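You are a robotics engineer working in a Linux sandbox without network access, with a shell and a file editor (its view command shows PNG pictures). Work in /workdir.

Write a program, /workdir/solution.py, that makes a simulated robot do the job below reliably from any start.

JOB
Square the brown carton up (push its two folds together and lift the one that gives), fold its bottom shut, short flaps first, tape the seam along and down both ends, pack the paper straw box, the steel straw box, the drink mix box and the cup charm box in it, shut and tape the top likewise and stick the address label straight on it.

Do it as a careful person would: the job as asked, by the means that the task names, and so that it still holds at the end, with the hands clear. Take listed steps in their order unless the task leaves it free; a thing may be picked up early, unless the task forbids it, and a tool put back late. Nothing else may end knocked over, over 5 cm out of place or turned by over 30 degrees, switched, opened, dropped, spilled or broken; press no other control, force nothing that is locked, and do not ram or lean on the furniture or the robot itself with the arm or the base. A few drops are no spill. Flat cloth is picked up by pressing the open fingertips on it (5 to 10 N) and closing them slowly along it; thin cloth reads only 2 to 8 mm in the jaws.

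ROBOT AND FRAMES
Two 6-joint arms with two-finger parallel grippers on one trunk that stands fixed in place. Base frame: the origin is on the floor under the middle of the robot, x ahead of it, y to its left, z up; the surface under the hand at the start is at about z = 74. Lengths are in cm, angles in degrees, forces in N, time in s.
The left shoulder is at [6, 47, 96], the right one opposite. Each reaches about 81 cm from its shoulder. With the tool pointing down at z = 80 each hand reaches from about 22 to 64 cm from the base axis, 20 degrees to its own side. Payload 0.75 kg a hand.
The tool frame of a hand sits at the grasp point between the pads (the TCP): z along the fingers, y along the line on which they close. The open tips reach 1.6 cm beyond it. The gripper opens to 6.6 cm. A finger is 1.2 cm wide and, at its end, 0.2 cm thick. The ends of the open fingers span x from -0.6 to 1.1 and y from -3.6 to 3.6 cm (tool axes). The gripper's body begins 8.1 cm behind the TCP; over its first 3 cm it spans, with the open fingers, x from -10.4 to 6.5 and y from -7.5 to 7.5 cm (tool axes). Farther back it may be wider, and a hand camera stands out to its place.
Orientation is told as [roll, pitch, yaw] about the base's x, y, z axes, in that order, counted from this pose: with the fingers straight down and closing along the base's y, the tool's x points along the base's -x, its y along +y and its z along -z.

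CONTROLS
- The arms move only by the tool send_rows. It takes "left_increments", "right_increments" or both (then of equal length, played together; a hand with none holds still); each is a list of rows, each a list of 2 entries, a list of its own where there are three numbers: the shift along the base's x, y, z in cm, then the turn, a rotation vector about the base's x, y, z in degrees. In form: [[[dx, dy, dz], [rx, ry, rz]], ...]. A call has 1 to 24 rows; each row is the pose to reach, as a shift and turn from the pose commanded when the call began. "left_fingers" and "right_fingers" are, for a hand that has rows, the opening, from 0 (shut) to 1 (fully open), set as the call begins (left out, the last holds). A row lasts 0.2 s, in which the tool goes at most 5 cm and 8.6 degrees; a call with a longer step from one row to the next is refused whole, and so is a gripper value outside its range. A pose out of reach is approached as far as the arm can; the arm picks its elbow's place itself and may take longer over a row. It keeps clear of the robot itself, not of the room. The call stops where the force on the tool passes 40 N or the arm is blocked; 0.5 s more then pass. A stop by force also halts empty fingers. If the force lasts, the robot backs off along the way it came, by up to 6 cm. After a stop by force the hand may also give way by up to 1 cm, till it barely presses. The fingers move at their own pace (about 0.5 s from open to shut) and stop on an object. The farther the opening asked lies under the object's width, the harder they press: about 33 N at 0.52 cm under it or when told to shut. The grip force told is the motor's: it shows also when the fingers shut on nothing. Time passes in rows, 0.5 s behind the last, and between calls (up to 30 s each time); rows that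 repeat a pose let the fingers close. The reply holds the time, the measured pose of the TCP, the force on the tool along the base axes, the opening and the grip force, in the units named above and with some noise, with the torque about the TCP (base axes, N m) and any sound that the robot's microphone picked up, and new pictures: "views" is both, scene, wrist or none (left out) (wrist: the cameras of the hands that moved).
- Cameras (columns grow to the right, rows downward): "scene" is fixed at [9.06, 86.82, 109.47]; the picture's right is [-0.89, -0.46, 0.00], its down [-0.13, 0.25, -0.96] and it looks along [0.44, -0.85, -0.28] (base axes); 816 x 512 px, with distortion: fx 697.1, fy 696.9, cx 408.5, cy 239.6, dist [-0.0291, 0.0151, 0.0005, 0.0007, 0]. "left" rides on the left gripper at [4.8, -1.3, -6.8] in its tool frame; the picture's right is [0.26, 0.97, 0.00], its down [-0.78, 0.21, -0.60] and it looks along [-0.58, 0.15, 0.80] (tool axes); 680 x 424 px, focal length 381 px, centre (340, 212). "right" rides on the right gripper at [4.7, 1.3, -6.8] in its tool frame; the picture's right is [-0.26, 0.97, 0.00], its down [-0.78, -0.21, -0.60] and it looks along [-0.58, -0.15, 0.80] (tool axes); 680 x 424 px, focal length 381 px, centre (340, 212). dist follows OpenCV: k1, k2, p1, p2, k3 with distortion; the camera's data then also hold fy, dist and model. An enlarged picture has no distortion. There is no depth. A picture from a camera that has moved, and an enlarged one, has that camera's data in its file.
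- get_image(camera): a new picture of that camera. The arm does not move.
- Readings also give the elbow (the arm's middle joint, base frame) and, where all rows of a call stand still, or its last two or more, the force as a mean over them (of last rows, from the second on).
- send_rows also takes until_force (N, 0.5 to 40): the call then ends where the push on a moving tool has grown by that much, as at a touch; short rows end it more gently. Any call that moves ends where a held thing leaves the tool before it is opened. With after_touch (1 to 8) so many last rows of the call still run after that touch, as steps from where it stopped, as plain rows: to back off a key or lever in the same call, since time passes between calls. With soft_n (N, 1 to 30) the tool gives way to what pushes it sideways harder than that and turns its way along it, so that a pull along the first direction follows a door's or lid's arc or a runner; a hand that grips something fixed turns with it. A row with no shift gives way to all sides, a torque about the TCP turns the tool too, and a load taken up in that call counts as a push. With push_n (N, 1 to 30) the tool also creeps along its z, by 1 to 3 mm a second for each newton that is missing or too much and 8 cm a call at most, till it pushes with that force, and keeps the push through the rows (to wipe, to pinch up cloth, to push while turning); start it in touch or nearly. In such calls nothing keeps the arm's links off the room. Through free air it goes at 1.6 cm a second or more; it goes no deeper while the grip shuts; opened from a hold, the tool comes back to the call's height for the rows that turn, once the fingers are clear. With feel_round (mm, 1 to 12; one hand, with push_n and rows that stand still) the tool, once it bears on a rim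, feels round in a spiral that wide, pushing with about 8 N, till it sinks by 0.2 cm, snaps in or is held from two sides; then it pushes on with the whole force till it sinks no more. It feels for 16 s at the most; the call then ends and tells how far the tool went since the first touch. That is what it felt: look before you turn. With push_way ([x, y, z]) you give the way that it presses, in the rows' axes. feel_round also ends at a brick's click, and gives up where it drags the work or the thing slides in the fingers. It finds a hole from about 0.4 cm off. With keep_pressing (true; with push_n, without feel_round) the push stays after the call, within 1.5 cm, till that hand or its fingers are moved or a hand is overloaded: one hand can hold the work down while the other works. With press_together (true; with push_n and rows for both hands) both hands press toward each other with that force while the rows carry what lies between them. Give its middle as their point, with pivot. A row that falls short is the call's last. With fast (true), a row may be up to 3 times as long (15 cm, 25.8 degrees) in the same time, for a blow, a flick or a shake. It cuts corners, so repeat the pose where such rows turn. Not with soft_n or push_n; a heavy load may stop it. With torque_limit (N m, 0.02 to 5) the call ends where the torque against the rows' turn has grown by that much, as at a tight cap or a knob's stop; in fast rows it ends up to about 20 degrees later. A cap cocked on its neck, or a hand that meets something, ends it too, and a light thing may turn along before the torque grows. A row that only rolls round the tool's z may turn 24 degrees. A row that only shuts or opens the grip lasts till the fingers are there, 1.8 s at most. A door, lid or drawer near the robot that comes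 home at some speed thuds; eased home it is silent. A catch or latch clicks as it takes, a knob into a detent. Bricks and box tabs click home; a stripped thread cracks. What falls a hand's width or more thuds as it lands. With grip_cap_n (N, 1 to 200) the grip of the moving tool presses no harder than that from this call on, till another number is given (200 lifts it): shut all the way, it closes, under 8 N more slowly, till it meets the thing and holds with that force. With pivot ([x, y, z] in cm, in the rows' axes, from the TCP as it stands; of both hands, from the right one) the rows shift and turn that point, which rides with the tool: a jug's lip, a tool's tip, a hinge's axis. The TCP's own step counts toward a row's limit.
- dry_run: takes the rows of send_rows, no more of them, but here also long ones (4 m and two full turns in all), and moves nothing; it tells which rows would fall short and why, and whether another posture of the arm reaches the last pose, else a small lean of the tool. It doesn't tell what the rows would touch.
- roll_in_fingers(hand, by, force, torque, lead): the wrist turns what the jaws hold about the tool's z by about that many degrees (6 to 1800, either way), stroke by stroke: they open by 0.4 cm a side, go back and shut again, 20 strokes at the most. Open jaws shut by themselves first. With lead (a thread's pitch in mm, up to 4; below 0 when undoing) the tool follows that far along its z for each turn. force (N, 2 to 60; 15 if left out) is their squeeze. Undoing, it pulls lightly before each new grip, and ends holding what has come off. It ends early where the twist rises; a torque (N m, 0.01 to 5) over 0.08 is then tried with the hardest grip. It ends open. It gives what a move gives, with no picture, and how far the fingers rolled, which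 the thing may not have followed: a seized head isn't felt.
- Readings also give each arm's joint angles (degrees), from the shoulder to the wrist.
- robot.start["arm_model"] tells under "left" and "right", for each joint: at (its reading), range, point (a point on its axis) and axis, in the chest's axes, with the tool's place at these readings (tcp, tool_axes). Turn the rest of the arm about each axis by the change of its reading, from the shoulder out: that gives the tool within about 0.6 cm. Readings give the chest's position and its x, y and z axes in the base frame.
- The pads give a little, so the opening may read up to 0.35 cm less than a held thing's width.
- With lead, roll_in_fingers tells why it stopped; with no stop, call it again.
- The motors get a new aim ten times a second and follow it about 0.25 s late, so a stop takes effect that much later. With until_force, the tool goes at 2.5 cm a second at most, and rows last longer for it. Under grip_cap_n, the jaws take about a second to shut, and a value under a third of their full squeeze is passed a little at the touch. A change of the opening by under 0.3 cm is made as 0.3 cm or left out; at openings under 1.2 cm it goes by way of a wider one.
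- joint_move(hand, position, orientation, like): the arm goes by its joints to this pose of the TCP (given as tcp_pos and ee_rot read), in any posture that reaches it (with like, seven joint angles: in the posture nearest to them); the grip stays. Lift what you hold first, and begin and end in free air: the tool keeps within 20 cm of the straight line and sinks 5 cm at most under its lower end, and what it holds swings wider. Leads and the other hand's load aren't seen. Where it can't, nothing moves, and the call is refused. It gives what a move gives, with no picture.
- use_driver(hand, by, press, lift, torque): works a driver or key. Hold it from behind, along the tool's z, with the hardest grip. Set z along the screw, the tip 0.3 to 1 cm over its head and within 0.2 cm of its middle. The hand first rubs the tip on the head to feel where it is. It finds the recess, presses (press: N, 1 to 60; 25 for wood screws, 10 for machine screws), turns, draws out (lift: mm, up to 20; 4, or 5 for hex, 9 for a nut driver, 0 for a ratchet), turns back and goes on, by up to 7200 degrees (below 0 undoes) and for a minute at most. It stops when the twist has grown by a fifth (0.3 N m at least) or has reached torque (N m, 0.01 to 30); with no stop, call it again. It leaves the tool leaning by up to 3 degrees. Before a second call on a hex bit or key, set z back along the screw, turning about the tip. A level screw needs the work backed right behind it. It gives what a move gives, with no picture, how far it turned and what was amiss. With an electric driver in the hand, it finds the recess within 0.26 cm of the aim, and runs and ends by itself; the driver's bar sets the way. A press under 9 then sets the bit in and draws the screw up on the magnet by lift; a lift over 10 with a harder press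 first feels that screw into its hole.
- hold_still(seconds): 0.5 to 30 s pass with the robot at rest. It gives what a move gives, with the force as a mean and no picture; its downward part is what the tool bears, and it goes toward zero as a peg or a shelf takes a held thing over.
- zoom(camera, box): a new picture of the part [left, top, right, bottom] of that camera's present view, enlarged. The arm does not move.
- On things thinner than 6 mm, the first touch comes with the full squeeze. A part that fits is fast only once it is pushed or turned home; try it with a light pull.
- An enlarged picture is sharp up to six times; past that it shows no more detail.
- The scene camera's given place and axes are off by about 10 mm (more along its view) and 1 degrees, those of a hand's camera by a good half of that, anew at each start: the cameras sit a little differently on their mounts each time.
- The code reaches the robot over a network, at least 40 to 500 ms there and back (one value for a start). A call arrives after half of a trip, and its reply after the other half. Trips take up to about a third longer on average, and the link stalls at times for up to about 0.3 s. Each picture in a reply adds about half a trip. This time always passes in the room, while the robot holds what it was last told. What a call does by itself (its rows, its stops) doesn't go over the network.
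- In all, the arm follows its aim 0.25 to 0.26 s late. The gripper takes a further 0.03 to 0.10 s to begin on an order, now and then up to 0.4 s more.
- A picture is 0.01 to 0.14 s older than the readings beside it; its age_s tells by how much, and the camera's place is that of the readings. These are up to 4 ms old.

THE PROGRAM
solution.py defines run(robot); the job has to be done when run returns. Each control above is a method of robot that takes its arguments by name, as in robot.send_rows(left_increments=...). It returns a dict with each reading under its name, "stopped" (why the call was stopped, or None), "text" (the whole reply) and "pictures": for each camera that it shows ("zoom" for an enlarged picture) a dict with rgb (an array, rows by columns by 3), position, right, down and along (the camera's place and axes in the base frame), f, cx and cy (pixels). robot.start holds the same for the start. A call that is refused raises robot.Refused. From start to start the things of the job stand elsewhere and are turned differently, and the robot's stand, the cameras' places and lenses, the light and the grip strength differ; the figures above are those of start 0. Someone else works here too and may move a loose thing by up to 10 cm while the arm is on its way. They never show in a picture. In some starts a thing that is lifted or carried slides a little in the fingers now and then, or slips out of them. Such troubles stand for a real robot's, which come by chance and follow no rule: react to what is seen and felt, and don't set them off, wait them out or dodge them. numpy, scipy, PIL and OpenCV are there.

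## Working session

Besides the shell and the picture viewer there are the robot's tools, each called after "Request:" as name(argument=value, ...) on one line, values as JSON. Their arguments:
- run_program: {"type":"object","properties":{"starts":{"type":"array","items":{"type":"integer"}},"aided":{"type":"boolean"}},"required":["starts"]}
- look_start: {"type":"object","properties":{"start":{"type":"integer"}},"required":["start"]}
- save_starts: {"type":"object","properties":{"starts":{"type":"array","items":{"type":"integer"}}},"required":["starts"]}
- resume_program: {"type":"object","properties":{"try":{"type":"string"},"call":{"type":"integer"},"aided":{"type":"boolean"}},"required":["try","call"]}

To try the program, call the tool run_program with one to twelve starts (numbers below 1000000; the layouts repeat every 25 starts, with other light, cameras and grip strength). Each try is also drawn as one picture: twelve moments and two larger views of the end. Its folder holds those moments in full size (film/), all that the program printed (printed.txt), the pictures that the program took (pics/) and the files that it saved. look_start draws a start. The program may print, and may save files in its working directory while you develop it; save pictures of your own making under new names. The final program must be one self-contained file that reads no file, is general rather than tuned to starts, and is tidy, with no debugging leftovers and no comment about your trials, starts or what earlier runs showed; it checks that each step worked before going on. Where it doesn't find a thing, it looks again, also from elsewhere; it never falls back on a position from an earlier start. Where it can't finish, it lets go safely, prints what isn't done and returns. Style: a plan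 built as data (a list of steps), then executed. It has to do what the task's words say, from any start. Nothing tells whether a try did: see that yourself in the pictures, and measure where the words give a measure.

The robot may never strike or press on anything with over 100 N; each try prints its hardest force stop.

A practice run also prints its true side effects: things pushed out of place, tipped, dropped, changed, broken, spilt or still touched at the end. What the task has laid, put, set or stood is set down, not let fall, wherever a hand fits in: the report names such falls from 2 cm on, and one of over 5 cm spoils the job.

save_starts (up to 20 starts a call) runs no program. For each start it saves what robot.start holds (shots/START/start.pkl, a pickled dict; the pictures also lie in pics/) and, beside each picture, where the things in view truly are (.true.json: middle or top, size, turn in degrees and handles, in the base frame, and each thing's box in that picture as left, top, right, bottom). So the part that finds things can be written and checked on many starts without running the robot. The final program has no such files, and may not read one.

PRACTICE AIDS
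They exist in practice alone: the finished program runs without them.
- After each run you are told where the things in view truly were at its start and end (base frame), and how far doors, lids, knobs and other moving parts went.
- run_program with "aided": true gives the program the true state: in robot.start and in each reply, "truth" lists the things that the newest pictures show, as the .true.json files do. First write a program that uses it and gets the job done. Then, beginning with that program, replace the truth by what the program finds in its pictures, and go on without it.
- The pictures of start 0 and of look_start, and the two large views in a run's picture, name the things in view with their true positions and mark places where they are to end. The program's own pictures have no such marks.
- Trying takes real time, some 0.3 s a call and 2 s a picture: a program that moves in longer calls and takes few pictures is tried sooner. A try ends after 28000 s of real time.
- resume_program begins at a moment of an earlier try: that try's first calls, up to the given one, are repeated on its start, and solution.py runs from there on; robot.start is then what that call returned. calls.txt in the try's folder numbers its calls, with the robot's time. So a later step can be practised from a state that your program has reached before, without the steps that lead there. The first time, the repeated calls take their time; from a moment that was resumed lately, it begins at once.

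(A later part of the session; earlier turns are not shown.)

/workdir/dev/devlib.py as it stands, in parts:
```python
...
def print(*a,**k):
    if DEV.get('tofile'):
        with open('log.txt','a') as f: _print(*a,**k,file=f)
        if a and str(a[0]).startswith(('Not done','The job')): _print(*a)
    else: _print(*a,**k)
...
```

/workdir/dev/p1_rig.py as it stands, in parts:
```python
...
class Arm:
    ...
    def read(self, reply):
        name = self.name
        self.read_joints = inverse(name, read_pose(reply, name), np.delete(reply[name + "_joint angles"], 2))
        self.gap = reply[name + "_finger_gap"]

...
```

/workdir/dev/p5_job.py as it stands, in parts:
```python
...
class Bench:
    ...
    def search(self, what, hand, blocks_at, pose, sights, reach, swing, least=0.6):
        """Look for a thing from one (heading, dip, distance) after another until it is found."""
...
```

```bash
cd /workdir && cat dev/p8_pack.py dev/p8z_label.py dev/devlib.py dev/all.py
```

```text
# ---------------------------------------------------------------- packing

# Where each box goes across the carton, the hand's roll, and the box that it lies on. The ends stay low for the flaps.
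STOWAGE = {"paper straw box": (-2.7, 9, None), "steel straw box": (2.7, -9, None),
           "drink mix box": (3.2, -12, "steel straw box"), "cup charm box": (-3.0, 10, "paper straw box")}
CARTON_FLOOR = TABLE + 0.72


class Packing(Taping):
    """The steps that fill the carton."""

    def turn_over(self):
        """Lift the carton between the open hands, roll it round its length and set it on its taped bottom.

        The fingertips hold only while they stand nearly square to the end walls.
        """
        def clamp(at, roll, room=0.0, force=0):
            rolled, tilt = at @ Pose(r=turn(Y, -roll)), np.interp(roll, [0, 50, 130, 180], [9, 0, 0, -4])
            return {hand: Push(rolled @ at_tip(vec(0, side * (END + room), -1.9), lean(-side * Y, 90 - tilt, Z)),
                               -side * force * at.r[:, 1]) for hand, side in SIDE.items()}

        def carry(legs, **pace):
            rig.move(**{hand: [clamp(*leg, force=25)[hand] for leg in legs] for hand in HANDS}, **pace)

        rig = self.rig
        if self.carton.pose.r[2, 2] > 0.9:
            return
        self.slide_carton(max(self.carton.pose.p[1], self.gun.p[1] + 30.5))
        goal = Pose((37, min(0, self.goods_edge - 28), TABLE + TOP))
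        rolls = [(goal + np.interp(roll, [0, 120, 180], [12.5, 11, 4.5]) * Z, roll) for roll in range(0, 181, 15)]
        self.approach(lambda: {hand: [clamp(self.carton.upright() + 14 * Z, 0, 5)[hand]] + [clamp(*leg)[hand] for leg in rolls]
                               for hand in HANDS}, dict(left=FULL_GAP, right=FULL_GAP))
        at = self.carton.upright()
        rig.move(**clamp(at + 1.5 * Z, 0, 2), rest=1)
        rig.settle(*HANDS)
        rig.move(**clamp(at, 0, 0.3), step=1)
        carry([(at, 0)], rest=2)
        carry([(at + 5.5 * Z, 0), *rolls, (goal + 1.5 * Z, 180)], step=1.5, spin=5)
        carry([(goal - 0.1 * Z, 180)], step=0.7, rest=2)
        rig.move(**clamp(goal, 180), rest=1)
        rig.move(**clamp(goal + Z, 180, 2), step=1)
        rig.move(**clamp(goal + 16 * Z, 180, 4))
        self.set_carton(self.carton.moved(goal @ Pose(r=turn(Y, 180)) @ at.inv() @ self.carton.pose))
        self.find_carton()

    def splay_flaps(self):
        """Bend the long top flaps outward, both at once, so that the hand fits between them."""
        def push(hand, angle):
            side = SIDE[hand] * self.carton.upright().r[:, 1]
            return at_tip(self.carton.flap(walls[hand], "top", angle) @ vec(0, 0.6, 5), lean(-side, 29))

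        def both(angles, back=0):
            return {hand: [push(hand, angle) @ Pose(-back * Z) for angle in angles] for hand in HANDS}

        self.slide_carton(np.clip(self.goods_edge - 18, -2, 0), 2.5)
        rig, walls = self.rig, dict(zip(HANDS, self.carton.sides()[2:]))
        flaps = [(wall, "top") for wall in LONG]
        first = max(self.carton.flaps[flap] for flap in flaps) + 22
        self.approach(self.over_ends, dict(left=0, right=0))
        rig.move(**both([first], 8))
        rig.move(**both([first]), rest=1)
        rig.settle(*HANDS)
        rig.move(**both(np.linspace(first, -112, 16)), step=1.5, rest=15)
        rig.move(**both(range(-105, -20, 10)), step=2)
        rig.move(**both([-25], 10))
        self.set_carton(self.carton.bent(dict.fromkeys(flaps, -50)))
        self.find_carton(flaps)
        if max(self.carton.flaps[flap] for flap in flaps) > -42:
            raise Trouble("a long flap has sprung back")

    def pack(self, name):
        """Set a box into the carton, rolled a little toward the middle so that the hand clears the wall."""
        def find(_):
            self.find_goods([name])
            return self.goods[name]

        def stowed(height=0.0):
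            middle = vec(across, 0, floor + size[2] / 2 + 0.2 - self.carton.pose.p[2])
            return self.carton.upright() @ Pose(middle, turn(Y, roll) @ turn(Z, -90)) @ Pose(height * Z) @ grasp

        def above():
            return self.carton.upright() @ level((-1, 1, TOP + FLAP + 2 + size[2] / 2), -90) @ grasp

        rig, size, (across, roll, under) = self.rig, GOODS[name][0], STOWAGE[name]
        floor = CARTON_FLOOR + (GOODS[under][0][2] if under else 0)
        grasp = at_tip((size[2] / 2 - 1.5) * Z, lean(X, 11))
        self.eyes.look("right", self.carton.pose.p, 55, 52, 48)
        box = self.goods[name] = self.hover("left", partial(goods_blocks, name), self.goods[name],
                                            lambda at: at @ at_tip(vec(-7.5, 0, 13), lean(X, 0)), find)
        rig.move(left=box @ grasp + 3.5 * Z, rest=1, gaps=dict(left=size[1] + 1.9))
        rig.settle("left")
        rig.move(left=box @ grasp, step=1.5, rest=1)
        rig.grip(rows=8, left=0, grip_cap_n=12)
        if abs(rig.left.gap - size[1]) > 0.6:
            raise Trouble(f"the {name} is not between the fingers")
        self.held = name
        rig.move(left=[rig.left.goal + 5 * Z, Pose((*rig.left.goal.p[:2], above().p[2]), rig.left.goal.r), above()], step=3, rest=1)
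        if not self.carton_is_there():
            rig.move(left=above(), step=3, rest=1)
        rig.move(left=[stowed(8), stowed(4)], step=2, rest=1)
        rig.settle("left")
        rig.move(left=stowed(), step=1, rest=1)
        print('  gap', rig.left.gap, (rig.left.pose.p - stowed().p).round(1))  # DEV
        self.held = None
        rig.grip(left=size[1] + 0.6, grip_cap_n=200)
        rig.move(left=[stowed(2), stowed(8), above()], step=2, rest=1)
        self.check_packed(name, stowed() @ grasp.inv())

    def check_packed(self, name, near):
        near = level(near.p - 0.2 * Z, near.yaw)
        for sight in [(-90, 80, 32), (-60, 68, 34), (-120, 68, 34)]:
            view = self.eyes.look("left", near.p, *sight)
            found, _, support = place([view], partial(goods_blocks, name), near)
            dbg(name, pose=found, support=support, views=[view], built=[(view.camera, goods_blocks(name, found))])  # DEV
            if support > 0.3:
                return
        raise Trouble(f"the {name} is not seen in the carton")


# ---------------------------------------------------------------- labelling

LABEL_BITE, LABEL_DIP = 1.5, 20  # how far the fingers reach over the label's end, and how steeply
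LABEL_HOLD = at_tip(-0.5 * Y, aim(X, Y))  # the tool in the frame of the pinched end: x along the label, z out of its face
LABEL_FREE = LABEL[0] - LABEL_BITE


def pinched(label, rise=0.0):
    """The frame of the pinched end, when the label's other end lies in place and this one is raised by an angle."""
    return label @ Pose(LABEL[0] / 2 * X + LABEL_FREE * vec(-cosd(rise), 0, sind(rise)), turn(Y, LABEL_DIP))


def hanging_label_blocks(end, droop):
    """The label hangs from its pinched end, which the upper finger partly hides."""
    half, stiff = LABEL[1] / 2, LABEL[0] / 4 - LABEL_BITE
    return [Block(end @ Pose(stiff * X, turn(Y, droop)), (0, -half, -0.02), (LABEL_FREE - stiff, half, 0), "white"),
            Block(end, (-LABEL_BITE, -half, -0.02), (stiff, half, 0), "white"), Block(end, (-8, -2, 0), (0.3, 1.5, 1.5), None)]


class Labelling(Packing):
    """The steps with the address label."""

    def label_place(self):
        """As on the instruction card: along the seam, in the middle of one half of the top."""
        return self.carton.upright() @ level((-2.9, 0, TOP), 90)

    def take_label(self):
        """Pinch the end that stands out over the feeder's edge, and peel the label off."""
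        def grasp(label):
            return pinched(label) @ LABEL_HOLD

        def standoffs(label):
            carry = [grasp(label.toward(self.label_place(), share)) for share in np.linspace(0, 1, 7)]
            return [grasp(label) + label.r @ vec(-5, 5, 9)] + carry

        rig = self.rig
        if self.held == "label":
            return
        self.slide_carton(max(self.label.p[1] + 22, -12), 2.5)
        rig.travel(left=PARK["left"])
        label = self.label = self.hover("right", label_blocks, self.find_label(self.label), standoffs, self.find_label)
        rig.move(right=[grasp(label) + label.r @ vec(-5, 0, 9), grasp(label) @ Pose(-4 * Z)], rest=1, gaps=dict(right=2.8))
        rig.settle("right")
        rig.move(right=grasp(label), step=1.5, rest=1)
        rig.grip(right=0)
        self.held = "label"
        rig.move(right=[grasp(label) + label.r @ vec(*way) for way in ((-1.5, 0, 1.8), (-2.5, 0, 7), (-3, 0, 13))], step=0.9)

    def sight_label(self):
        """Hold the label over its place and see from the left how it hangs."""
        def build(numbers):
            blocks = hanging_label_blocks(end @ level((*numbers[:2], 0), numbers[2]), numbers[3])
            return [(view.camera, blocks) for view in views]

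        def overlap(numbers):
            return sum(view.slide_score(build(numbers)[0][1], end.p, np.zeros((1, 3)))[0] for view in views)

        rig, views = self.rig, []
        rig.move(right=pinched(self.label_place()) @ LABEL_HOLD + 10 * Z, step=2, spin=4, rest=2)
        end = rig.right.pose @ LABEL_HOLD.inv()
        for sight in [(-70, 52, 36), (-105, 50, 36), (-50, 62, 36), (-90, 40, 36)]:
            views.append(self.eyes.look("left", end @ (5 * X), *sight))
            if len(views) > 1:
                rough = max((vec(0, 0, yaw, droop) for yaw in range(-24, 25, 6) for droop in (8, 18, 28)), key=overlap)
                numbers, _, support = fit_edges(views, build, rough, vec(0.7, 0.7, 5, 8))
                dbg('held', numbers=numbers.round(1), support=support, views=views, built=build(numbers))  # DEV
                if support > 0.5:
                    self.hold, self.droop = level((*numbers[:2], 0), numbers[2]).inv() @ LABEL_HOLD, numbers[3]
                    return
        self.held = None
        raise Trouble("the label is not seen in the hand")

    def dab(self, along):
        """The left fingertips' way down onto the label at a place along it, and off again."""
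        tips = self.label_place() @ at_tip(vec(along, 0, 0.2), lean(-X, 35))
        return [tips + 1.5 * Z, tips, *[Push(tips, -10 * Z)] * 3, tips, tips + 1.5 * Z]

    def stick_label(self):
        """Set the free end down, lay the label back from there, and hold it down while the fingers slide off its glue."""
        rig = self.rig
        self.carton_is_there()
        label, hanging = self.label_place(), LABEL_DIP + 0.87 * self.droop
        rig.move(right=[pinched(label, hanging) @ self.hold + lift * Z for lift in (4, 1.5)], step=1.5, rest=2)
        rig.settle("right")
        rig.move(right=[pinched(label, rise) @ self.hold for rise in np.linspace(hanging, 5, 4)], step=0.5, rest=1)
        rig.travel(left=self.dab(4.2)[0] + 5 * Z, gaps=dict(left=3.5))
        rig.move(left=self.dab(4.2)[0], rest=1)
        rig.settle("left")
        rig.move(left=self.dab(4.2) + self.dab(1.4)[:4], step=1, rest=1)
        self.held = None
        rig.move(right=rig.right.goal + 0.4 * Z, gaps=dict(right=1.2), rest=3)
        rig.move(right=rig.right.goal - 4 * label.r[:, 0], step=0.4)
        rig.move(right=rig.right.goal + label.r @ vec(-8, 0, 10), step=2)
        rig.move(left=self.dab(1.4)[-2:], step=1)
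        rig.travel(right=PARK["right"])
        lsee(self, 'off', at=label.p)  # DEV

    def press_label(self):
        """Press it down all over, from the middle toward each end, in three widths of the hand."""
        rig = self.rig
        rig.travel(left=self.dab(0)[0] + 3 * Z)
        for gap in (0, 3, 5.8):
            rig.move(left=self.dab(0.8)[0], gaps=dict(left=gap), rest=3)
            rig.move(left=[goal for along in (0.8, -0.8, -2.2, -3.6, -5, 2.2, 3.6, 5) for goal in self.dab(along)], step=1.2)
        rig.move(left=rig.left.goal + 8 * Z)
        lsee(self, 'pressed', at=self.label_place().p)  # DEV

    def check_label(self):
        self.find_carton()
        wanted = self.label_place()
        found = self.search("label", "left", label_blocks, wanted, [(-90, 75, 32), (-60, 55, 34), (-110, 55, 34)], 4, 12)
        if np.any(wanted.gap(found) > vec(2, 5)):
            raise Trouble("the label is not straight in its place")

import pickle, base64, sys, time, io, traceback
np.set_printoptions(precision=2, suppress=True, linewidth=200)
DEV={'truth':{},'n':0,'pics':0}
_print=print
def print(*a,**k):
    if DEV.get('tofile'):
        with open('log.txt','a') as f: _print(*a,**k,file=f)
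        if a and str(a[0]).startswith(('Not done','The job')): _print(*a)
    else: _print(*a,**k)
def T(o): return {t['name'].replace('brown carton ',''):t for t in o.get('truth',[])}
class Tap:
    def __init__(s,robot,n=0): s.r=robot; DEV['n']=n; s.start=robot.start; s.Refused=robot.Refused; DEV['truth'].update(T(robot.start)); DEV['scene']=DEV.get('scene') or {k:v for k,v in robot.start.get('pictures',{}).get('scene',{}).items() if k!='rgb'}; DEV['robot']=s
    def __getattr__(s,name):
        f=getattr(s.r,name)
        def call(**kw):
            DEV['n']+=1; o=f(**kw); DEV['last']=o
            if DEV.get('tofile') and 'left_tcp_pos' in o and name!='get_image':
                fr=sys._getframe(1); who=[]
                while fr and len(who)<2:
                    if fr.f_code.co_name not in('play','move','grip','<lambda>','do_stage','run'): who.append(f'{fr.f_code.co_name}:{fr.f_lineno}')
                    fr=fr.f_back
                with open('trace.txt','a') as g: _print(DEV['n'],name[:4],*who,*[f"| {np.round(o[h+'_tcp_pos'],1)} F{np.round(o[h+'_contact_force']).astype(int)} g{o[h+'_finger_gap']}" for h in HANDS],*[l[:60] for l in o['text'].splitlines() if l.startswith(('heard','stopped'))],file=g)
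            if o.get('truth'): DEV['truth'].update(T(o)); DEV['seen']=o
            for l in o['text'].split('\n'):
                if name in('send_rows','hold_still','joint_move') and not l.startswith(('time','left_','right_','chest','stops so')) and 'joints allow' not in l and not l.startswith('heard: rip'): print(f"   >> #{DEV['n']}",l[:200])
            return o
        return call
def zoom_at(P,size):
    p=DEV['scene']; d=np.array(P,float)-p['position']; z=d@p['along']; u,v=p['cx']+p['f']*(d@p['right'])/z,p['cy']+p['f']*(d@p['down'])/z; H,W=512,816
    r=min(size/2*p['f']/z,W/2-1); rh=r*H/W; u=np.clip(u,r,W-r); v=np.clip(v,rh,H-rh)
    return DEV['robot'].zoom(camera='scene',box=[int(u-r),int(v-rh),int(u+r),int(v+rh)])
def st(b,tag='',hands=HANDS):
    s=f"{tag} #{DEV['n']}"
    for h in hands:
        a=b.arms[h]; s+=f" | {h[0]} p={a.pose.p.round(1)} e={(a.pose.p-a.goal.p).round(1)} er={np.round(turn_vector(a.pose.r@a.goal.r.T),0)} g={a.gap} m={joint_margin(a.joints):.0f}"
    print(s)
def ck(job,name):
    r=job.rig.robot; job.rig.robot=None; f=io.BytesIO()
    class P(pickle.Pickler):
        def persistent_id(s,o):
            if isinstance(o,type) and globals().get(o.__name__) is o and o.__module__==__name__: return o.__name__
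    P(f).dump((job,DEV['scene'])); pickle.dump((DEV['n'],DEV.get('stage'),f.getvalue()),open(f'ck_{name}.pkl','wb')); job.rig.robot=r
RESUME=AFTER=None
def begin(robot):
    if RESUME is None: return Job(Tap(robot))
    n,DEV['skip_to'],s=pickle.loads(base64.b64decode(RESUME))
    class U(pickle.Unpickler):
        def persistent_load(s,n): return globals()[n]
    job,DEV['scene']=U(io.BytesIO(s)).load(); job.rig.robot=Tap(robot,n); job.rig.note(robot.start); return job
def overlay(view,camera,blocks,text=''):
    im=cv2.resize(view.rgb,None,fx=1.5,fy=1.5); im[cv2.resize(view.clear,None,fx=1.5,fy=1.5)<.5]//=2
    m=view.edge_matches(blocks,camera,3)
    if len(m[0]):
        for p,t,s in zip(camera.project(block_points(blocks,m[0],m[1])),m[4],m[5]):
            cv2.circle(im,(int(1.5*p[0]+.75),int(1.5*p[1]+.75)),2,(255,0,0) if t<.2 else (0,255,0) if s else (0,255,255),-1)
    cv2.putText(im,text,(6,28),0,.9,(255,255,0),2); return im
def gun_true(t,near,ty=None):
    c=np.array(t['centre']); h=np.array(t['handles'][0])
    def f(w):
        R=turn(w)@near.r; tl=np.degrees(np.arccos(np.clip(R[2,2],-1,1)))
        return np.r_[(c+R@vec(-9.35,-1.83,0.05)-h)/.05,(tl-t['tilt'])/.4,wrap(atand(R[1,0],R[0,0])-t['yaw'])*np.hypot(R[0,0],R[1,0])/.5*(abs(R[2,0])<.9),w/100,(0 if ty is None else (R[:,2]@ty)/.03)]
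    return Pose(c,turn(optimize.least_squares(f,np.zeros(3)+.01).x)@near.r)
def carton_true(t,prior):
    fl=dict(prior.flaps); th=prior.opening
    for w in WALLS:
        for e in ENDS:
            if f'{w} {e} flap' in t: fl[w,e]=t[f'{w} {e} flap']['now']
    for w in ('left','right','back'):
        if f'{w} wall' in t: th=t[f'{w} wall']['now'] if w!='back' else 180-t[f'{w} wall']['now']
    def mk(x): return Carton(Pose(prior.pose.p+x[:3],turn(x[3:6])@prior.pose.r),th,fl)
    def f(x):
        c=mk(x); r=[x*1e-3]
        if 'brown carton' in t: r.append(c.wall('front').p-t['brown carton']['centre'])
        for w in WALLS:
            if f'{w} wall' in t: r.append(c.wall(w).p-t[f'{w} wall']['centre'])
            for e in ENDS:
                d=t.get(f'{w} {e} flap')
                if d: F=c.flap(w,e); r+=[F.p-d['pivot'],F@vec(0,0,3.5)-d['centre']]
        return np.concatenate(r)
    s=optimize.least_squares(f,np.zeros(6)); c=mk(s.x); c.err=np.abs(s.fun).max(); return c
def cs(c):
    return f"p={c.pose.p.round(1)} yaw={c.pose.yaw:.0f} ez={c.pose.r[2,2]:.2f} o={c.opening:.0f} "+' '.join(e[0]+'='+','.join(str(round(c.flaps[w,e])) for w in WALLS) for e in ENDS if any(abs(c.flaps[w,e])>2 for w in WALLS))
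def see(prior,tag='',size=55):
    t=T(zoom_at(prior.pose.p,size))
    if t: c=carton_true(t,prior); print('  true',tag,f"#{DEV['n']}",cs(c)); return c
NAMES={'label':'address label','tape gun':'red tape gun'}
def dbg(tag,views=(),built=(),pose=None,carton=None,support=0,**kw):
    s=f"{tag} #{DEV['n']} sup={support:.2f}"
    if pose is not None:
        s+=f" p={pose.p.round(1)} yaw={pose.yaw:.1f}"; t=DEV['truth'].get(NAMES.get(tag,tag))
        if t: s+=f"  err={(pose.p-t['centre']).round(1)} {wrap(pose.yaw-t['yaw'],90):.1f}"
    if carton is not None:
        s+=' '+cs(carton)
        if DEV.get('seen') and DEV['seen'] is DEV['last']:
            c=carton_true(T(DEV['seen']),carton); s+=f" ERR={(carton.pose.p-c.pose.p).round(1)}{turn_vector(carton.pose.r@c.pose.r.T).round(0)} o{carton.opening-c.opening:.0f} "+' '.join(f'{k[0][0]}{k[1][0]}{carton.flaps[k]-v:.0f}' for k,v in c.flaps.items() if abs(carton.flaps[k]-v)>4)
    if 'doubt' in kw: n=kw.pop('numbers'); d=kw.pop('doubt'); s+=f"\n  L{n[:12].round(1)} R{n[12:24].round(1)}\n  doubt {d[[0,1,2,6,7,8,9,10]]} {d[[12,13,14,18,19,20,21,22]]}"
    if not (DEV.get('quiet') and support>DEV['quiet'] and tag!='carton'): print(s,*[f'{k}={v}' for k,v in kw.items()])
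    if views and tag!='cal': pickle.dump(([(cv2.imencode('.png',v.rgb)[1],v.camera.pose.p,v.camera.pose.r,v.white) for v in views],DEV['truth'],T(DEV.get('seen',{}))),open(f"v{DEV['n']:04d}_{tag.split()[0]}.pkl",'wb'))
    for v,b in zip(views,built):
        DEV['pics']+=1; cv2.imwrite(f"v{DEV['n']:04d}_{DEV['pics']:03d}_{tag.split()[0]}.jpg",overlay(v,*b,f"#{DEV['n']} {tag} {support:.2f}")[:,:,::-1])
def ik(h,p): q,m=best_posture(h,p if isinstance(p,list) else [p]); return q.round(),round(m)
def steps(j,*names):
    names=[n if isinstance(n,tuple) else (n,) for n in names]; keys=['_'.join(map(str,n)).replace(' ','') for n in names]
    for n in names[keys.index(AFTER)+1 if AFTER in keys else 0:]:
        print('==',*n)
        try: getattr(j,n[0])(*n[1:])
        except Trouble as e: print('TROUBLE',e); see(j.carton,'end'); return False
        ck(j,'_'.join(map(str,n)).replace(' ',''))
    return True
def trace(j,chunk=99,size=55,extra=None):
    old=getattr(Rig,'_play',Rig.play); Rig._play=old; state={'c':j.carton}
    if not chunk: Rig.play=old; return
    def play(s,paths,gaps=None,**k):
        n=max(map(len,paths.values())); fr=sys._getframe(2); name=fr.f_code.co_name
        if name in('travel','settle','flip_wrist'): return old(s,paths,gaps,**k)
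        for a in range(0,n,chunk):
            r=old(s,{h:p[a:a+chunk] for h,p in paths.items()},gaps,**k)
            if extra: extra(f'L{fr.f_lineno}')
            else: state['c']=see(state['c'],f'{name[:5]}{fr.f_lineno}',size) or state['c']
            if r: return r
    Rig.play=play
def gsee(j,tag='',size=45):
    if not DEV.get('gsee'): return
    a=j.rig.right; g=a.pose@j.hold.inv(); t=T(zoom_at(g.p,size))
    if 'red tape gun' not in t: print(tag,'gun unseen'); return
    e=gun_true(t['red tape gun'],g,a.pose.r[:,1]); h=e.inv()@a.pose; c=carton_true(t,j.carton) if any('wall' in k for k in t) else j.carton; u=c.upright().inv()
    print(f"  gun {tag} #{DEV['n']} hold={h.p.round(1)} b={atand(h.r[0,2],-h.r[2,2]):.1f} flex={-57*h.r[0,1]:.0f} roller true={(u@(e@GUN_ROLLER)).round(1)} est={(j.carton.upright().inv()@(g@GUN_ROLLER)).round(1)} steer={57*(u.r@e.r[:,2])[1]:.1f} g={a.gap} m={joint_margin(a.joints):.0f} c={(c.pose.p-j.carton.pose.p).round(1)[:2]} f={[round(c.flaps[w,e]) for e in ENDS for w in LONG]}")
    return h

def lsee(j,tag='',size=26,at=None):
    if not DEV.get('lsee',1): return
    a=j.rig.right; o=zoom_at(a.pose@(4*Z) if at is None else at,size); t=T(o).get('address label'); u=j.carton.upright().inv()
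    cv2.imwrite(f"l{DEV['n']:04d}_{tag}.jpg",o['pictures']['zoom']['rgb'][:,:,::-1])
    print(f"  label {tag} #{DEV['n']} g={a.gap} tip={(a.pose@(TIP*Z)).round(1)} {j.rig.heard[-20:]}",t and {k:v for k,v in t.items() if k not in('name','box')}); j.rig.heard=''

def dev_stage(name):
    DEV['stage']=name
    if DEV.get('skip_to') and DEV['skip_to']!=name: return True
    if DEV.get('stop_at') and name.startswith(DEV['stop_at']): DEV['stopped']=True
    return DEV.get('stopped')
def dev_step(j,name,args):
    if DEV.get('skip_to'):
        if AFTER.split('_',1)[1]!=name: return True
        DEV['skip_to']=None
    ck(j,f"{DEV['n']:04d}_{name}"); print('==',name,*args,f"#{DEV['n']} cpu={time.process_time():.0f}")
    if DEV.get('hook'): DEV['hook'](j,name,args)
def dev_trouble(j,e):
    print('TROUBLE',f"#{DEV['n']}",e)
    if j.carton:
        o=zoom_at(j.carton.pose.p,70); cv2.imwrite(f"x{DEV['n']:04d}_trouble.jpg",o['pictures']['zoom']['rgb'][:,:,::-1])
        if any('wall' in k for k in T(o)): print('  true',cs(carton_true(T(o),j.carton)))
DEV['quiet']=0.; DEV['tofile']=1
```

```bash
cd /workdir && grep -n "TROUBLE\|>> #" runs/104_start104/log.txt | head -30; echo; grep -n "==" runs/104_start104/log.txt | tail -8; echo; tail -40 runs/104_start104/log.txt | cut -c1-220
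```

```text
51:   >> #249 heard: snap
57:   >> #295 heard: snap
111:TROUBLE #516 it found no way there; nothing moved
113:   >> #520 left hand out of reach, approached as far as the arm can: row 5 (row 5: joint 4 at its end (1 is at the shoulder); short by 3.2 cm and 3.0 degrees)
120:   >> #530 left hand out of reach, approached as far as the arm can: row 3 (row 3: joint 6 at its end (1 is at the shoulder); short by 2.0 cm and 6.0 degrees)
121:   >> #531 left hand out of reach, approached as far as the arm can: row 1 (row 1: joint 6 at its end (1 is at the shoulder); short by 1.2 cm and 0.0 degrees)
126:TROUBLE #551 the long flaps spring back too far
134:   >> #568 left hand out of reach, approached as far as the arm can: row 11 (row 11: joint 4 at its end (1 is at the shoulder); short by 0.4 cm and 1.0 degrees)
137:   >> #578 left hand out of reach, approached as far as the arm can: row 2 (row 2: joint 6 at its end (1 is at the shoulder); short by 0.9 cm and 0.0 degrees)
140:TROUBLE #584 the long flaps spring back too far
141:   >> #588 left hand out of reach, approached as far as the arm can: row 11 (row 11: joint 5 at its end (1 is at the shoulder); short by 0.9 cm and 2.0 degrees)

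115:== slide_carton -2 6 #525 cpu=55
116:== fold_short_flaps top #525 cpu=55
117:== fold_long_flaps top #525 cpu=55
118:== crease_long_flaps top #525 cpu=55
129:== slide_carton -2 6 #558 cpu=66
130:== fold_short_flaps top #558 cpu=66
131:== fold_long_flaps top #558 cpu=66
132:== crease_long_flaps top #558 cpu=66

== fold_short_flaps top #461 cpu=43
glance #465 sup=0.73 p=[39.4  0.2 79. ] yaw=93 ez=1.00 o=90 b=82,90,91,90 t=-57,0,-58,0 ERR=[ 0.4  0.1 -0. ][0. 0. 1.] o1 
carton #477 sup=0.76 p=[39.2  0.1 79. ] yaw=93 ez=1.00 o=90 b=82,90,91,90 t=-57,75,-58,79 ERR=[ 0.3  0.1 -0. ][0. 0. 1.] o0 
== fold_long_flaps top #477 cpu=46
glance #482 sup=0.62 p=[39.4  0.2 79. ] yaw=93 ez=1.00 o=90 b=82,90,91,90 t=-57,75,-58,79 ERR=[ 0.6  0.1 -0. ][0. 0. 1.] o1 
carton #514 sup=0.51 p=[39.4  0.3 79. ] yaw=95 ez=1.00 o=88 b=82,90,91,90 t=36,85,22,85 ERR=[ 0.8  0.2 -0. ][ 0. -0.  1.] o-2 ft5
== crease_long_flaps top #514 cpu=50
  it found no way there; nothing moved
TROUBLE #516 it found no way there; nothing moved
  true p=[38.7  0.1 79. ] yaw=94 ez=1.00 o=89 b=82,90,91,90 t=32,85,24,84
   >> #520 left hand out of reach, approached as far as the arm can: row 5 (row 5: joint 4 at its end (1 is at the shoulder); short by 3.2 cm and 3.0 degrees)
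carton #525 sup=0.73 p=[39.   0.3 79. ] yaw=96 ez=1.00 o=90 b=82,90,91,90 t=33,86,28,85 ERR=[ 0.4  0.1 -0. ][ 0. -0.  2.] o1 
== slide_carton -2 6 #525 cpu=55
== fold_short_flaps top #525 cpu=55
== fold_long_flaps top #525 cpu=55
== crease_long_flaps top #525 cpu=55
glance #528 sup=0.47 p=[39.   0.2 79. ] yaw=95 ez=1.00 o=90 b=82,90,91,90 t=33,86,28,85 ERR=[ 0.3  0.1 -0. ][ 0. -0.  1.] o1 fb-8
   >> #530 left hand out of reach, approached as far as the arm can: row 3 (row 3: joint 6 at its end (1 is at the shoulder); short by 2.0 cm and 6.0 degrees)
   >> #531 left hand out of reach, approached as far as the arm can: row 1 (row 1: joint 6 at its end (1 is at the shoulder); short by 1.2 cm and 0.0 degrees)
carton #538 sup=0.68 p=[39.   0.1 79. ] yaw=95 ez=1.00 o=89 b=82,90,91,90 t=34,86,29,85 ERR=[ 0.3  0.  -0. ][-0. -0.  1.] o0 bt5
glance #541 sup=0.59 p=[39.   0.2 79. ] yaw=95 ez=1.00 o=90 b=82,90,91,90 t=34,86,29,85 ERR=[ 0.4  0.1 -0. ][ 0. -0.  1.] o1 fb-8 bt5
carton #551 sup=0.71 p=[39.   0.1 79. ] yaw=95 ez=1.00 o=89 b=82,90,91,90 t=34,86,28,85 ERR=[ 0.4  0.  -0. ][-0. -0.  1.] o-0 
  the long flaps spring back too far
TROUBLE #551 the long flaps spring back too far
  true p=[38.6  0.1 79. ] yaw=94 ez=1.00 o=89 b=82,90,91,90 t=32,86,24,84
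carton #558 sup=0.68 p=[39.   0.1 79. ] yaw=95 ez=1.00 o=89 b=82,90,91,90 t=34,87,29,87 ERR=[ 0.4  0.  -0. ][-0. -0.  1.] o0 bt5
== slide_carton -2 6 #558 cpu=66
== fold_short_flaps top #558 cpu=66
== fold_long_flaps top #558 cpu=66
== crease_long_flaps top #558 cpu=66
glance #561 sup=0.58 p=[39.   0.2 79. ] yaw=95 ez=1.00 o=90 b=82,90,91,90 t=34,87,29,87 ERR=[ 0.4  0.1 -0. ][ 0. -0.  1.] o1 fb-8 bt5
   >> #568 left hand out of reach, approached as far as the arm can: row 11 (row 11: joint 4 at its end (1 is at the shoulder); short by 0.4 cm and 1.0 degrees)
carton #571 sup=0.64 p=[39.   0.1 79. ] yaw=95 ez=1.00 o=89 b=82,90,91,90 t=34,87,28,87 ERR=[ 0.4  0.  -0. ][-0. -0.  1.] o-0 bt4
glance #574 sup=0.60 p=[39.   0.2 79. ] yaw=95 ez=1.00 o=90 b=82,90,91,90 t=34,87,28,87 ERR=[ 0.4  0.1 -0. ][ 0. -0.  1.] o1 fb-8 bt4
   >> #578 left hand out of reach, approached as far as the arm can: row 2 (row 2: joint 6 at its end (1 is at the shoulder); short by 0.9 cm and 0.0 degrees)
carton #584 sup=0.50 p=[38.9  0.1 79. ] yaw=95 ez=1.00 o=89 b=82,90,91,90 t=33,87,28,87 ERR=[ 0.3 -0.1 -0. ][-0. -0.  1.] o0 
  the long flaps spring back too far
TROUBLE #584 the long flaps spring back too far
   >> #588 left hand out of reach, approached as far as the arm can: row 11 (row 11: joint 5 at its end (1 is at the shoulder); short by 0.9 cm and 2.0 degrees)
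Not done: fold the top shut; tape the top; stick the label on; press the label down.
```

```bash
cd /workdir && sed -n '/== slide_carton -18/,$p' runs/104_start114/log.txt | cut -c1-240 | head -70
```

```text
== slide_carton -18 #183 cpu=22
glance #187 sup=0.42 p=[38.9 -4.6 85.8] yaw=87 ez=-1.00 o=90 b=43,85,39,85 ERR=[ 0.4 -0.1 -0.1][-0.  0.  0.] o-0 
carton #204 sup=0.63 p=[ 39.6 -18.   85.8] yaw=90 ez=-1.00 o=89 b=43,85,39,85 ERR=[ 0.4 -0.2 -0.1][0. 0. 0.] o-1 
== take_gun #204 cpu=23
hover #207 sup=0.56 p=[ 45.1 -43.8  76.9] yaw=2.4
== tack_seam bottom #213 cpu=24
glance #218 sup=0.78 p=[ 39.7 -17.9  85.8] yaw=90 ez=-1.00 o=89 b=43,85,39,85 ERR=[ 0.4 -0.2 -0.1][-0. -0.  0.] o-1 
hold #227 sup=0.54 numbers=[ -9.5  -1.6  -1.3  -0.5 106.5  -0.3  -0.1   0.1  -0.    0.    0.1   0.2   0.1   0.2   0.2] score=1.29
   >> #251 heard: snap
  heard heard: snap
carton #254 sup=0.73 p=[ 39.4 -17.7  85.8] yaw=90 ez=-1.00 o=90 b=90,90,90,90 ERR=[ 0.4 -0.2 -0.1][ 0.  0. -0.] o-0 
== tape_seam #254 cpu=29
glance #257 sup=0.75 p=[ 39.4 -17.7  85.8] yaw=90 ez=-1.00 o=89 b=90,90,90,90 ERR=[ 0.4 -0.2 -0.1][ 0.  0. -0.] o-1 
hold #265 sup=0.62 numbers=[ -9.2  -1.4  -1.4  -0.4 106.9   1.1  -0.1   0.2   0.1   0.    0.2   0.2   0.2   0.3   0.2] score=1.31
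   >> #288 heard: snap
  heard 
== put_gun #299 cpu=33
tape gun #309 sup=0.77 p=[ 46.4 -43.6  76.9] yaw=1.7  err=[ 0.3 -0.3  0. ] -0.3
== check_tape #309 cpu=33
carton #313 sup=0.47 p=[ 30.4 -24.   85.8] yaw=43 ez=-1.00 o=91 b=90,90,90,90 ERR=[ 0.3  0.  -0.1][-0. -0. -1.] o1 
carton #317 sup=0.52 p=[ 30.5 -24.1  85.8] yaw=44 ez=-1.00 o=91 b=90,90,90,90 ERR=[ 0.4 -0.  -0.1][ 0. -0. -1.] o1 
carton #321 sup=0.53 p=[ 30.5 -24.2  85.8] yaw=45 ez=-1.00 o=90 b=90,90,90,90 ERR=[ 0.4 -0.2 -0.1][-0. -0.  0.] o0 
0.79/0.21 0.81/0.28 0.83/0.29 0.86/0.29 0.89/0.29 0.42/0.29 0.29/0.30 0.29/0.31 0.31/0.31 0.32/0.32 0.90/0.30 0.50/0.20 0.47/0.21 0.46/0.22   bare left [(2, 5), (4, 5), (6, 5), (8, 5), (-11, 4), (-11, 3), (-11, 2)]
0.29/0.29 0.29/0.29 0.29/0.30 0.30/0.30   bare right [(2, 5), (4, 5), (6, 5), (8, 5), (-11, 4), (-11, 3), (-11, 2)]
0.29/0.30 0.30/0.32 0.32/0.32 0.31/0.33   bare left [(2, 5), (4, 5), (6, 5), (8, 5), (-11, 4), (-11, 3), (-11, 2)]
0.27/0.29 0.28/0.30 0.29/0.31 0.31/0.30 0.81/0.23 0.77/0.22 0.74/0.23   bare right [(2, 5), (4, 5), (6, 5), (8, 5)]
0.30/0.30 0.29/0.31 0.31/0.31 0.31/0.31   bare left [(2, 5), (4, 5), (6, 5), (8, 5)]
0.29/0.29 0.29/0.30 0.30/0.30 0.31/0.31   bare right [(2, 5), (4, 5), (6, 5), (8, 5)]
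  the tape does not cover the seam and both ends
TROUBLE #334 the tape does not cover the seam and both ends
  true p=[ 30.1 -24.   85.9] yaw=44 ez=-1.00 o=90 b=90,90,90,90
  the right hand cannot get to look there
TROUBLE #339 the right hand cannot get to look there
  true p=[ 30.1 -24.   85.9] yaw=44 ez=-1.00 o=90 b=90,90,90,90
  the right hand cannot get to look there
TROUBLE #344 the right hand cannot get to look there
  true p=[ 30.1 -24.   85.9] yaw=44 ez=-1.00 o=90 b=90,90,90,90
Not done: tape the bottom; turn it over; spread its top flaps; pack the paper straw box; pack the steel straw box; pack the drink mix box; pack the cup charm box; fold the top shut; tape the top; stick the label on; press the label down.
```

```bash
cd /workdir && awk '$1>=266 && $1<=310' runs/104_start114/trace.txt | cut -c1-200; ls runs/104_start114 | head -100 | tr '\n' ' '
```

```text
266 send tape_seam:1468 <module>:74 | [ 48.    3.5 111.3] F[-4  1  2] g6.6 | [ 37.6 -37.6 118.4] F[1 0 1] g2.16
267 send travel:371 tape_seam:1469 | [34.9 -8.3 94.7] F[  7 -18   1] g0.0 | [ 37.5 -37.5 118.4] F[1 1 0] g2.16
268 send travel:371 tape_seam:1469 | [ 32.8 -11.7  96.8] F[  3 -10   1] g0.0 | [ 37.5 -37.5 118.4] F[ 1  1 -2] g2.16
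269 send settle:398 tape_seam:1470 | [ 32.8 -11.8  96.8] F[-3 11  0] g0.0 | [ 37.5 -37.5 118.4] F[ 1  2 -2] g2.16
270 send settle:398 tape_seam:1470 | [ 33.2 -11.6  96.7] F[-4 19 -1] g0.0 | [ 37.5 -37.5 118.4] F[ 1  1 -2] g2.16
271 send tape_seam:1471 <module>:74 | [ 33.3 -11.7  92.4] F[-3 13 22] g0.0 | [ 37.5 -37.5 118.3] F[ 1  0 -2] g2.16
272 send tape_seam:1472 <module>:74 | [ 33.3 -11.7  92.4] F[-4 11 23] g0.0 | [ 37.5  -4.5 110.1] F[1 2 1] g2.16
273 send stroke:1426 tape_seam:1474 | [ 33.3 -11.7  92.4] F[-2 10 22] g0.0 | [ 37.5  -5.3 109.1] F[11 18  4] g2.16
274 send stroke:1426 tape_seam:1474 | [ 33.3 -11.7  92.4] F[-2  8 22] g0.0 | [ 37.2  -5.9 109.3] F[11 17  4] g2.16
275 send stroke:1426 tape_seam:1474 | [ 33.3 -11.7  92.4] F[-2  8 23] g0.0 | [ 36.8  -6.2 109.4] F[ -8  -9 -13] g2.28
276 send stroke:1426 tape_seam:1474 | [ 33.3 -11.7  92.4] F[-2  8 22] g0.0 | [ 36.8  -6.2 109.2] F[ 7 20  4] g2.28
277 send stroke:1426 tape_seam:1474 | [ 33.3 -11.7  92.4] F[-1  7 23] g0.0 | [ 37.1  -6.6 111.4] F[-12  -9 -17] g2.28 heard: rip
278 send stroke:1426 tape_seam:1474 | [ 33.3 -11.7  92.4] F[ 1 -6 24] g0.0 | [ 37.4  -7.4 113.4] F[ -2   6 -12] g2.28 heard: rip
279 send stroke:1426 tape_seam:1474 | [ 33.3 -11.7  92.4] F[ 1 -6 26] g0.0 | [ 38.4  -6.7 113.7] F[14 18  7] g2.16
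280 send stroke:1426 tape_seam:1474 | [ 33.3 -11.7  92.4] F[ 1 -6 25] g0.0 | [ 37.6  -8.1 115.7] F[12 17  8] g2.16
281 send stroke:1426 tape_seam:1474 | [ 33.3 -11.7  92.4] F[ 1 -6 25] g0.0 | [ 37.2 -11.2 115.8] F[10 14  6] g2.16
282 send stroke:1426 tape_seam:1474 | [ 33.3 -11.7  92.4] F[ 1 -5 24] g0.0 | [ 36.8 -11.  114.8] F[ 8 10  6] g2.16 heard: rip
283 send stroke:1426 tape_seam:1474 | [ 33.3 -11.7  92.4] F[ 1 -5 24] g0.0 | [ 37.2 -10.5 113.7] F[ -9  -5 -11] g2.16 heard: rip
284 send stroke:1426 tape_seam:1474 | [ 33.3 -11.7  92.4] F[ 2 -5 24] g0.0 | [ 37.4 -14.6 112.6] F[10 18  2] g2.28
285 send stroke:1426 tape_seam:1474 | [ 33.  -12.   92.4] F[ 0 -4 24] g0.0 | [ 37.6 -18.  112.2] F[ 8 19  2] g2.3
286 send stroke:1426 tape_seam:1474 | [ 32.6 -12.1  92.4] F[-1  0 23] g0.0 | [ 38.9 -24.8 112.1] F[ 8 14  1] g2.32
287 send stroke:1426 tape_seam:1474 | [ 32.4 -12.2  92.4] F[-1 -1 23] g0.0 | [ 38.5 -32.2 111.4] F[9 9 6] g2.37
288 send stroke:1426 tape_seam:1474 | [ 32.5 -12.1  92.4] F[-1  0 24] g0.0 | [ 37.8 -37.3 110.3] F[6 1 0] g2.3 heard: snap
289 send stroke:1426 tape_seam:1474 | [ 32.6 -12.1  92.4] F[-1  0 24] g0.0 | [ 38.1 -40.6 109.2] F[-2  3 -4] g2.28
290 send stroke:1426 tape_seam:1474 | [ 32.6 -12.1  92.4] F[-2  0 25] g0.0 | [ 38.7 -40.  113.4] F[-7  3 -9] g2.28
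291 send stroke:1426 tape_seam:1474 | [ 32.6 -12.1  92.4] F[ 0  0 24] g0.0 | [ 38.2 -45.7 112.2] F[2 1 0] g2.28
292 send stroke:1426 tape_seam:1474 | [ 32.6 -12.   92.4] F[ 0  0 25] g0.0 | [ 38.4 -48.3 106.4] F[1 1 0] g2.28
293 send stroke:1426 tape_seam:1474 | [ 32.6 -12.   92.4] F[-1  0 25] g0.0 | [ 38.2 -47.4 106. ] F[ 4 -4 -1] g2.28
294 send stroke:1426 tape_seam:1474 | [ 32.7 -12.   92.4] F[-2 -1 25] g0.0 | [ 38.1 -46.  106.7] F[ 3 -3 -2] g2.28
295 send stroke:1426 tape_seam:1474 | [ 32.7 -12.   92.4] F[-2 -1 24] g0.0 | [ 38.4 -45.1 106.8] F[-1 -1 -3] g2.28
296 send stroke:1426 tape_seam:1474 | [ 32.7 -12.   92.4] F[-2  0 24] g0.0 | [ 38.9 -44.2 104.8] F[-2  0 -1] g2.28
297 send stroke:1426 tape_seam:1474 | [ 32.7 -12.   92.4] F[-1 -1 23] g0.0 | [ 38.9 -44.  102.8] F[ 1 -1  1] g2.28
298 send tear_off:1434 tape_seam:1475 | [ 32.7 -12.   92.4] F[-1  1 25] g0.0 | [ 37.4 -44.9 120.4] F[ -5   1 -11] g2.23
299 send tape_seam:1476 <module>:74 | [ 33.1 -12.   97.1] F[ 0  0 -4] g0.0 | [ 37.4 -44.9 120.4] F[ -4   0 -11] g2.23
300 send put_gun:1377 <module>:74 | [ 33.2 -11.9  97.4] F[ 0 -6 -4] g0.0 | [ 53.7 -44.8 101.6] F[ 0 -1  1] g2.16
301 send settle:398 put_gun:1378 | [ 33.2 -11.9  97.4] F[ 1 -6 -5] g0.0 | [ 53.5 -44.9 101.1] F[ 0  0 -2] g2.16
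302 send settle:398 put_gun:1378 | [ 33.2 -11.9  97.4] F[ 1 -6 -4] g0.0 | [ 53.6 -45.  101.1] F[5 1 0] g2.16
303 send put_gun:1379 <module>:74 | [ 33.2 -11.9  97.5] F[ 1 -6 -4] g0.0 | [ 53.9 -45.2  98. ] F[3 0 4] g2.16
304 send put_gun:1382 <module>:74 | [ 33.2 -12.   97.7] F[ 0 -7 -3] g0.0 | [ 37.7 -45.6  81.4] F[1 0 3] g2.19
305 send put_gun:1382 <module>:74 | [ 33.2 -11.9  97.7] F[ 0 -5 -2] g0.0 | [ 36.9 -45.6  76.2] F[-10  -1  11] g2.16
306 send put_gun:1385 <module>:74 | [ 33.2 -11.9  97.8] F[ 1 -3 -2] g0.0 | [ 36.8 -45.6  75.9] F[-7  0  3] g4.97
307 send put_gun:1386 <module>:74 | [ 33.2 -11.9  97.8] F[ 1 -4 -3] g0.0 | [ 36.8 -45.2  90. ] F[-2 -1 -5] g4.97
308 send travel:371 look:820 | [ 33.2 -11.9  97.9] F[-3  7 -4] g0.0 | [ 39.  -44.1 106.6] F[-1  1 -6] g6.58
310 send travel:371 look:820 | [ 25.8   2.9 117.3] F[  7 -12   8] g6.6 | [ 39.  -44.1 106.7] F[ 0  0 -4] g6.58
calls.txt ck_0000_calibrate.pkl ck_0046_survey.pkl ck_0056_align.pkl ck_0073_open_carton.pkl ck_0094_square_carton.pkl ck_0111_stand_carton.pkl ck_0130_fold_short_flaps.pkl ck_0130_slide_carton.pkl ck_0145_fold_long_flaps.pkl ck_0183_crease_long_flaps.pkl ck_0183_slide_carton.pkl ck_0204_take_gun.pkl ck_0213_tack_seam.pkl ck_0254_tape_seam.pkl ck_0299_put_gun.pkl ck_0309_check_tape.pkl film film.png log.txt pics printed.txt solution.py t323.png t325.png t327.png t330.png t332.png t334.png trace.txt v0003_001_flat.jpg v0003_flat.pkl v0046_002_cal.jpg v0046_003_cal.jpg v0046_004_cal.jpg v0046_005_cal.jpg v0046_006_cal.jpg v0046_007_cal.jpg v0046_008_cal.jpg v0046_009_cal.jpg v0046_010_cal.jpg v0046_011_cal.jpg v0046_012_cal.jpg v0046_013_cal.jpg v0046_014_cal.jpg v0046_015_cal.jpg v0048_016_label.jpg v0048_label.pkl v0050_017_tape.jpg v0050_tape.pkl v0053_018_steel.jpg v0053_019_paper.jpg v0053_020_drink.jpg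 v0053_021_cup.jpg v0053_cup.pkl v0053_drink.pkl v0053_paper.pkl v0053_steel.pkl v0055_022_paper.jpg v0055_paper.pkl v0060_023_glance.jpg v0060_024_glance.jpg v0060_glance.pkl v0073_025_carton.jpg v0073_026_carton.jpg v0073_carton.pkl v0078_027_glance.jpg v0078_028_glance.jpg v0078_glance.pkl v0094_029_carton.jpg v0094_030_carton.jpg v0094_carton.pkl v0098_031_glance.jpg v0098_032_glance.jpg v0098_glance.pkl v0111_033_carton.jpg v0111_034_carton.jpg v0111_carton.pkl v0116_035_glance.jpg v0116_036_glance.jpg v0116_glance.pkl v0130_037_carton.jpg v0130_038_carton.jpg v0130_carton.pkl v0133_039_glance.jpg v0133_040_glance.jpg v0133_glance.pkl v0145_041_carton.jpg v0145_042_carton.jpg v0145_carton.pkl v0149_043_glance.jpg v0149_044_glance.jpg v0149_045_glance.jpg v0149_046_glance.jpg v0149_glance.pkl v0153_047_carton.jpg v0153_048_carton.jpg v0153_carton.pkl v0183_049_carton.jpg v0183_050_carton.jpg 
```

View /workdir/runs/104_start114/x0335_trouble.jpg

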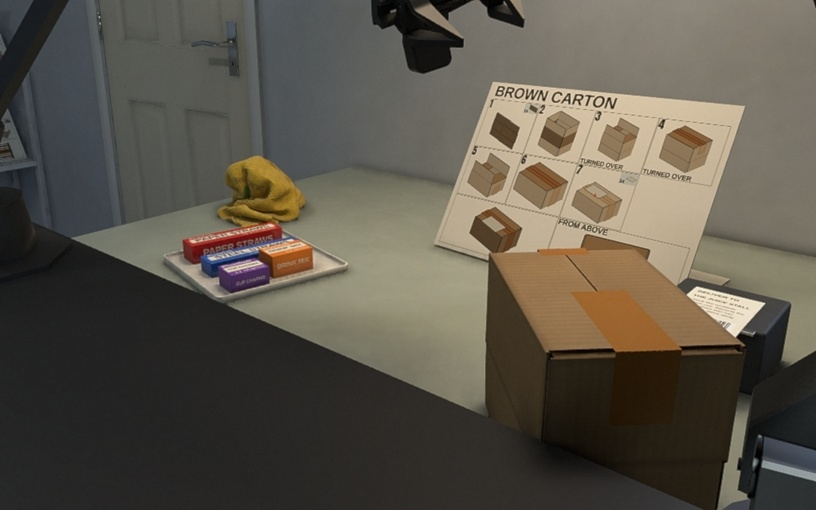

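```bash
cd /workdir && cat > dev/ts.py <<'E'
import re,sys,glob
for d in sorted(glob.glob('runs/%s*'%sys.argv[1])):
    L=open(d+'/log.txt').read().split('\n'); out=[]
    for i,l in enumerate(L):
        if l.startswith('== tape_seam'):
            a=next((x for x in L[i:] if x.startswith('glance')),None); b=next((x for x in L[i:] if x.startswith('carton')),None); h=next((x for x in L[i:] if x.startswith('hold')),'')
            if not(a and b): continue
            f=lambda s:[float(v) for v in re.search(r'p=\[(.*?)\]',s).group(1).split()]+[float(re.search(r'yaw=(\S+)',s).group(1))]
            A,B=f(a),f(b); H=re.search(r'numbers=\[(.*?)\]',h).group(1).split()[:6]
            out.append(f"z={A[2]:.0f} d=({B[0]-A[0]:.1f},{B[1]-A[1]:.1f},{B[3]-A[3]:.0f}) h={','.join(H)}")
    print(d[5:],' | '.join(out))
E
python3 dev/ts.py 103; python3 dev/ts.py 104
```

```text
104_start101 z=86 d=(1.0,0.9,5) h=-9.5,-1.1,-1.3,-2.,109.6,3.3 | z=79 d=(0.3,0.4,2) h=-9.2,-1.4,-1.2,-1.1,107.5,0.3
104_start102 z=86 d=(0.9,0.5,4) h=-9.4,-1.3,-0.9,-0.8,103.8,2.9 | z=79 d=(0.2,0.1,0) h=-9.3,-1.4,-1.2,-0.2,106.4,0.9
104_start103 z=86 d=(0.4,0.5,3) h=-9.9,-1.3,-1.4,-2.4,117.,3. | z=79 d=(0.0,-0.1,0) h=-9.8,-1.3,-1.2,-2.1,114.8,2.
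104_start104 z=86 d=(0.4,0.4,2) h=-9.4,-1.3,-1.5,-1.2,114.8,2.3
104_start105 z=86 d=(1.0,0.8,5) h=-9.3,-1.2,-1.2,-0.8,111.3,3.1 | z=79 d=(0.2,0.3,1) h=-9.3,-1.2,-1.2,-1.1,106.9,2.8
104_start107 z=86 d=(0.1,0.1,0) h=-9.4,-1.2,-1.5,-2.4,116.1,2.8 | z=79 d=(0.0,0.1,0) h=-9.6,-1.3,-1.2,-2.,111.2,2.9
104_start108 z=86 d=(0.6,0.6,5) h=-9.4,-1.3,-1.2,-0.9,106.2,2.2 | z=79 d=(0.3,0.3,2) h=-9.3,-1.3,-0.8,-0.2,106.2,1.8
104_start110 z=86 d=(-0.2,0.2,0) h=-9.4,-1.5,-2.1,-1.1,119.9,0.2 | z=79 d=(-0.1,0.1,0) h=-9.1,-1.3,-2.,-3.,119.2,2.7
104_start111 z=86 d=(0.2,0.2,1) h=-9.1,-1.5,-1.5,-0.1,108.4,0.5 | z=79 d=(0.4,0.5,2) h=-9.4,-1.4,-1.3,-0.9,106.2,2.3
104_start113 z=86 d=(-0.1,0.1,0) h=-9.,-1.3,-2.,-0.4,124.8,0.4 | z=79 d=(-0.1,0.2,0) h=-9.2,-1.3,-1.8,-2.,115.4,1.4
104_start114 z=86 d=(-9.0,-6.3,-47) h=-9.2,-1.4,-1.4,-0.4,106.9,1.1
104_start115 z=86 d=(2.4,2.5,15) h=-9.4,-1.1,-1.5,-2.4,110.7,2.6Traceback (most recent call last):
  File "/workdir/dev/ts.py", line 3, in <module>
    L=open(d+'/log.txt').read().split('\n'); out=[]
      ~~~~^^^^^^^^^^^^^^
FileNotFoundError: [Errno 2] No such file or directory: 'runs/103_start0/log.txt'
```

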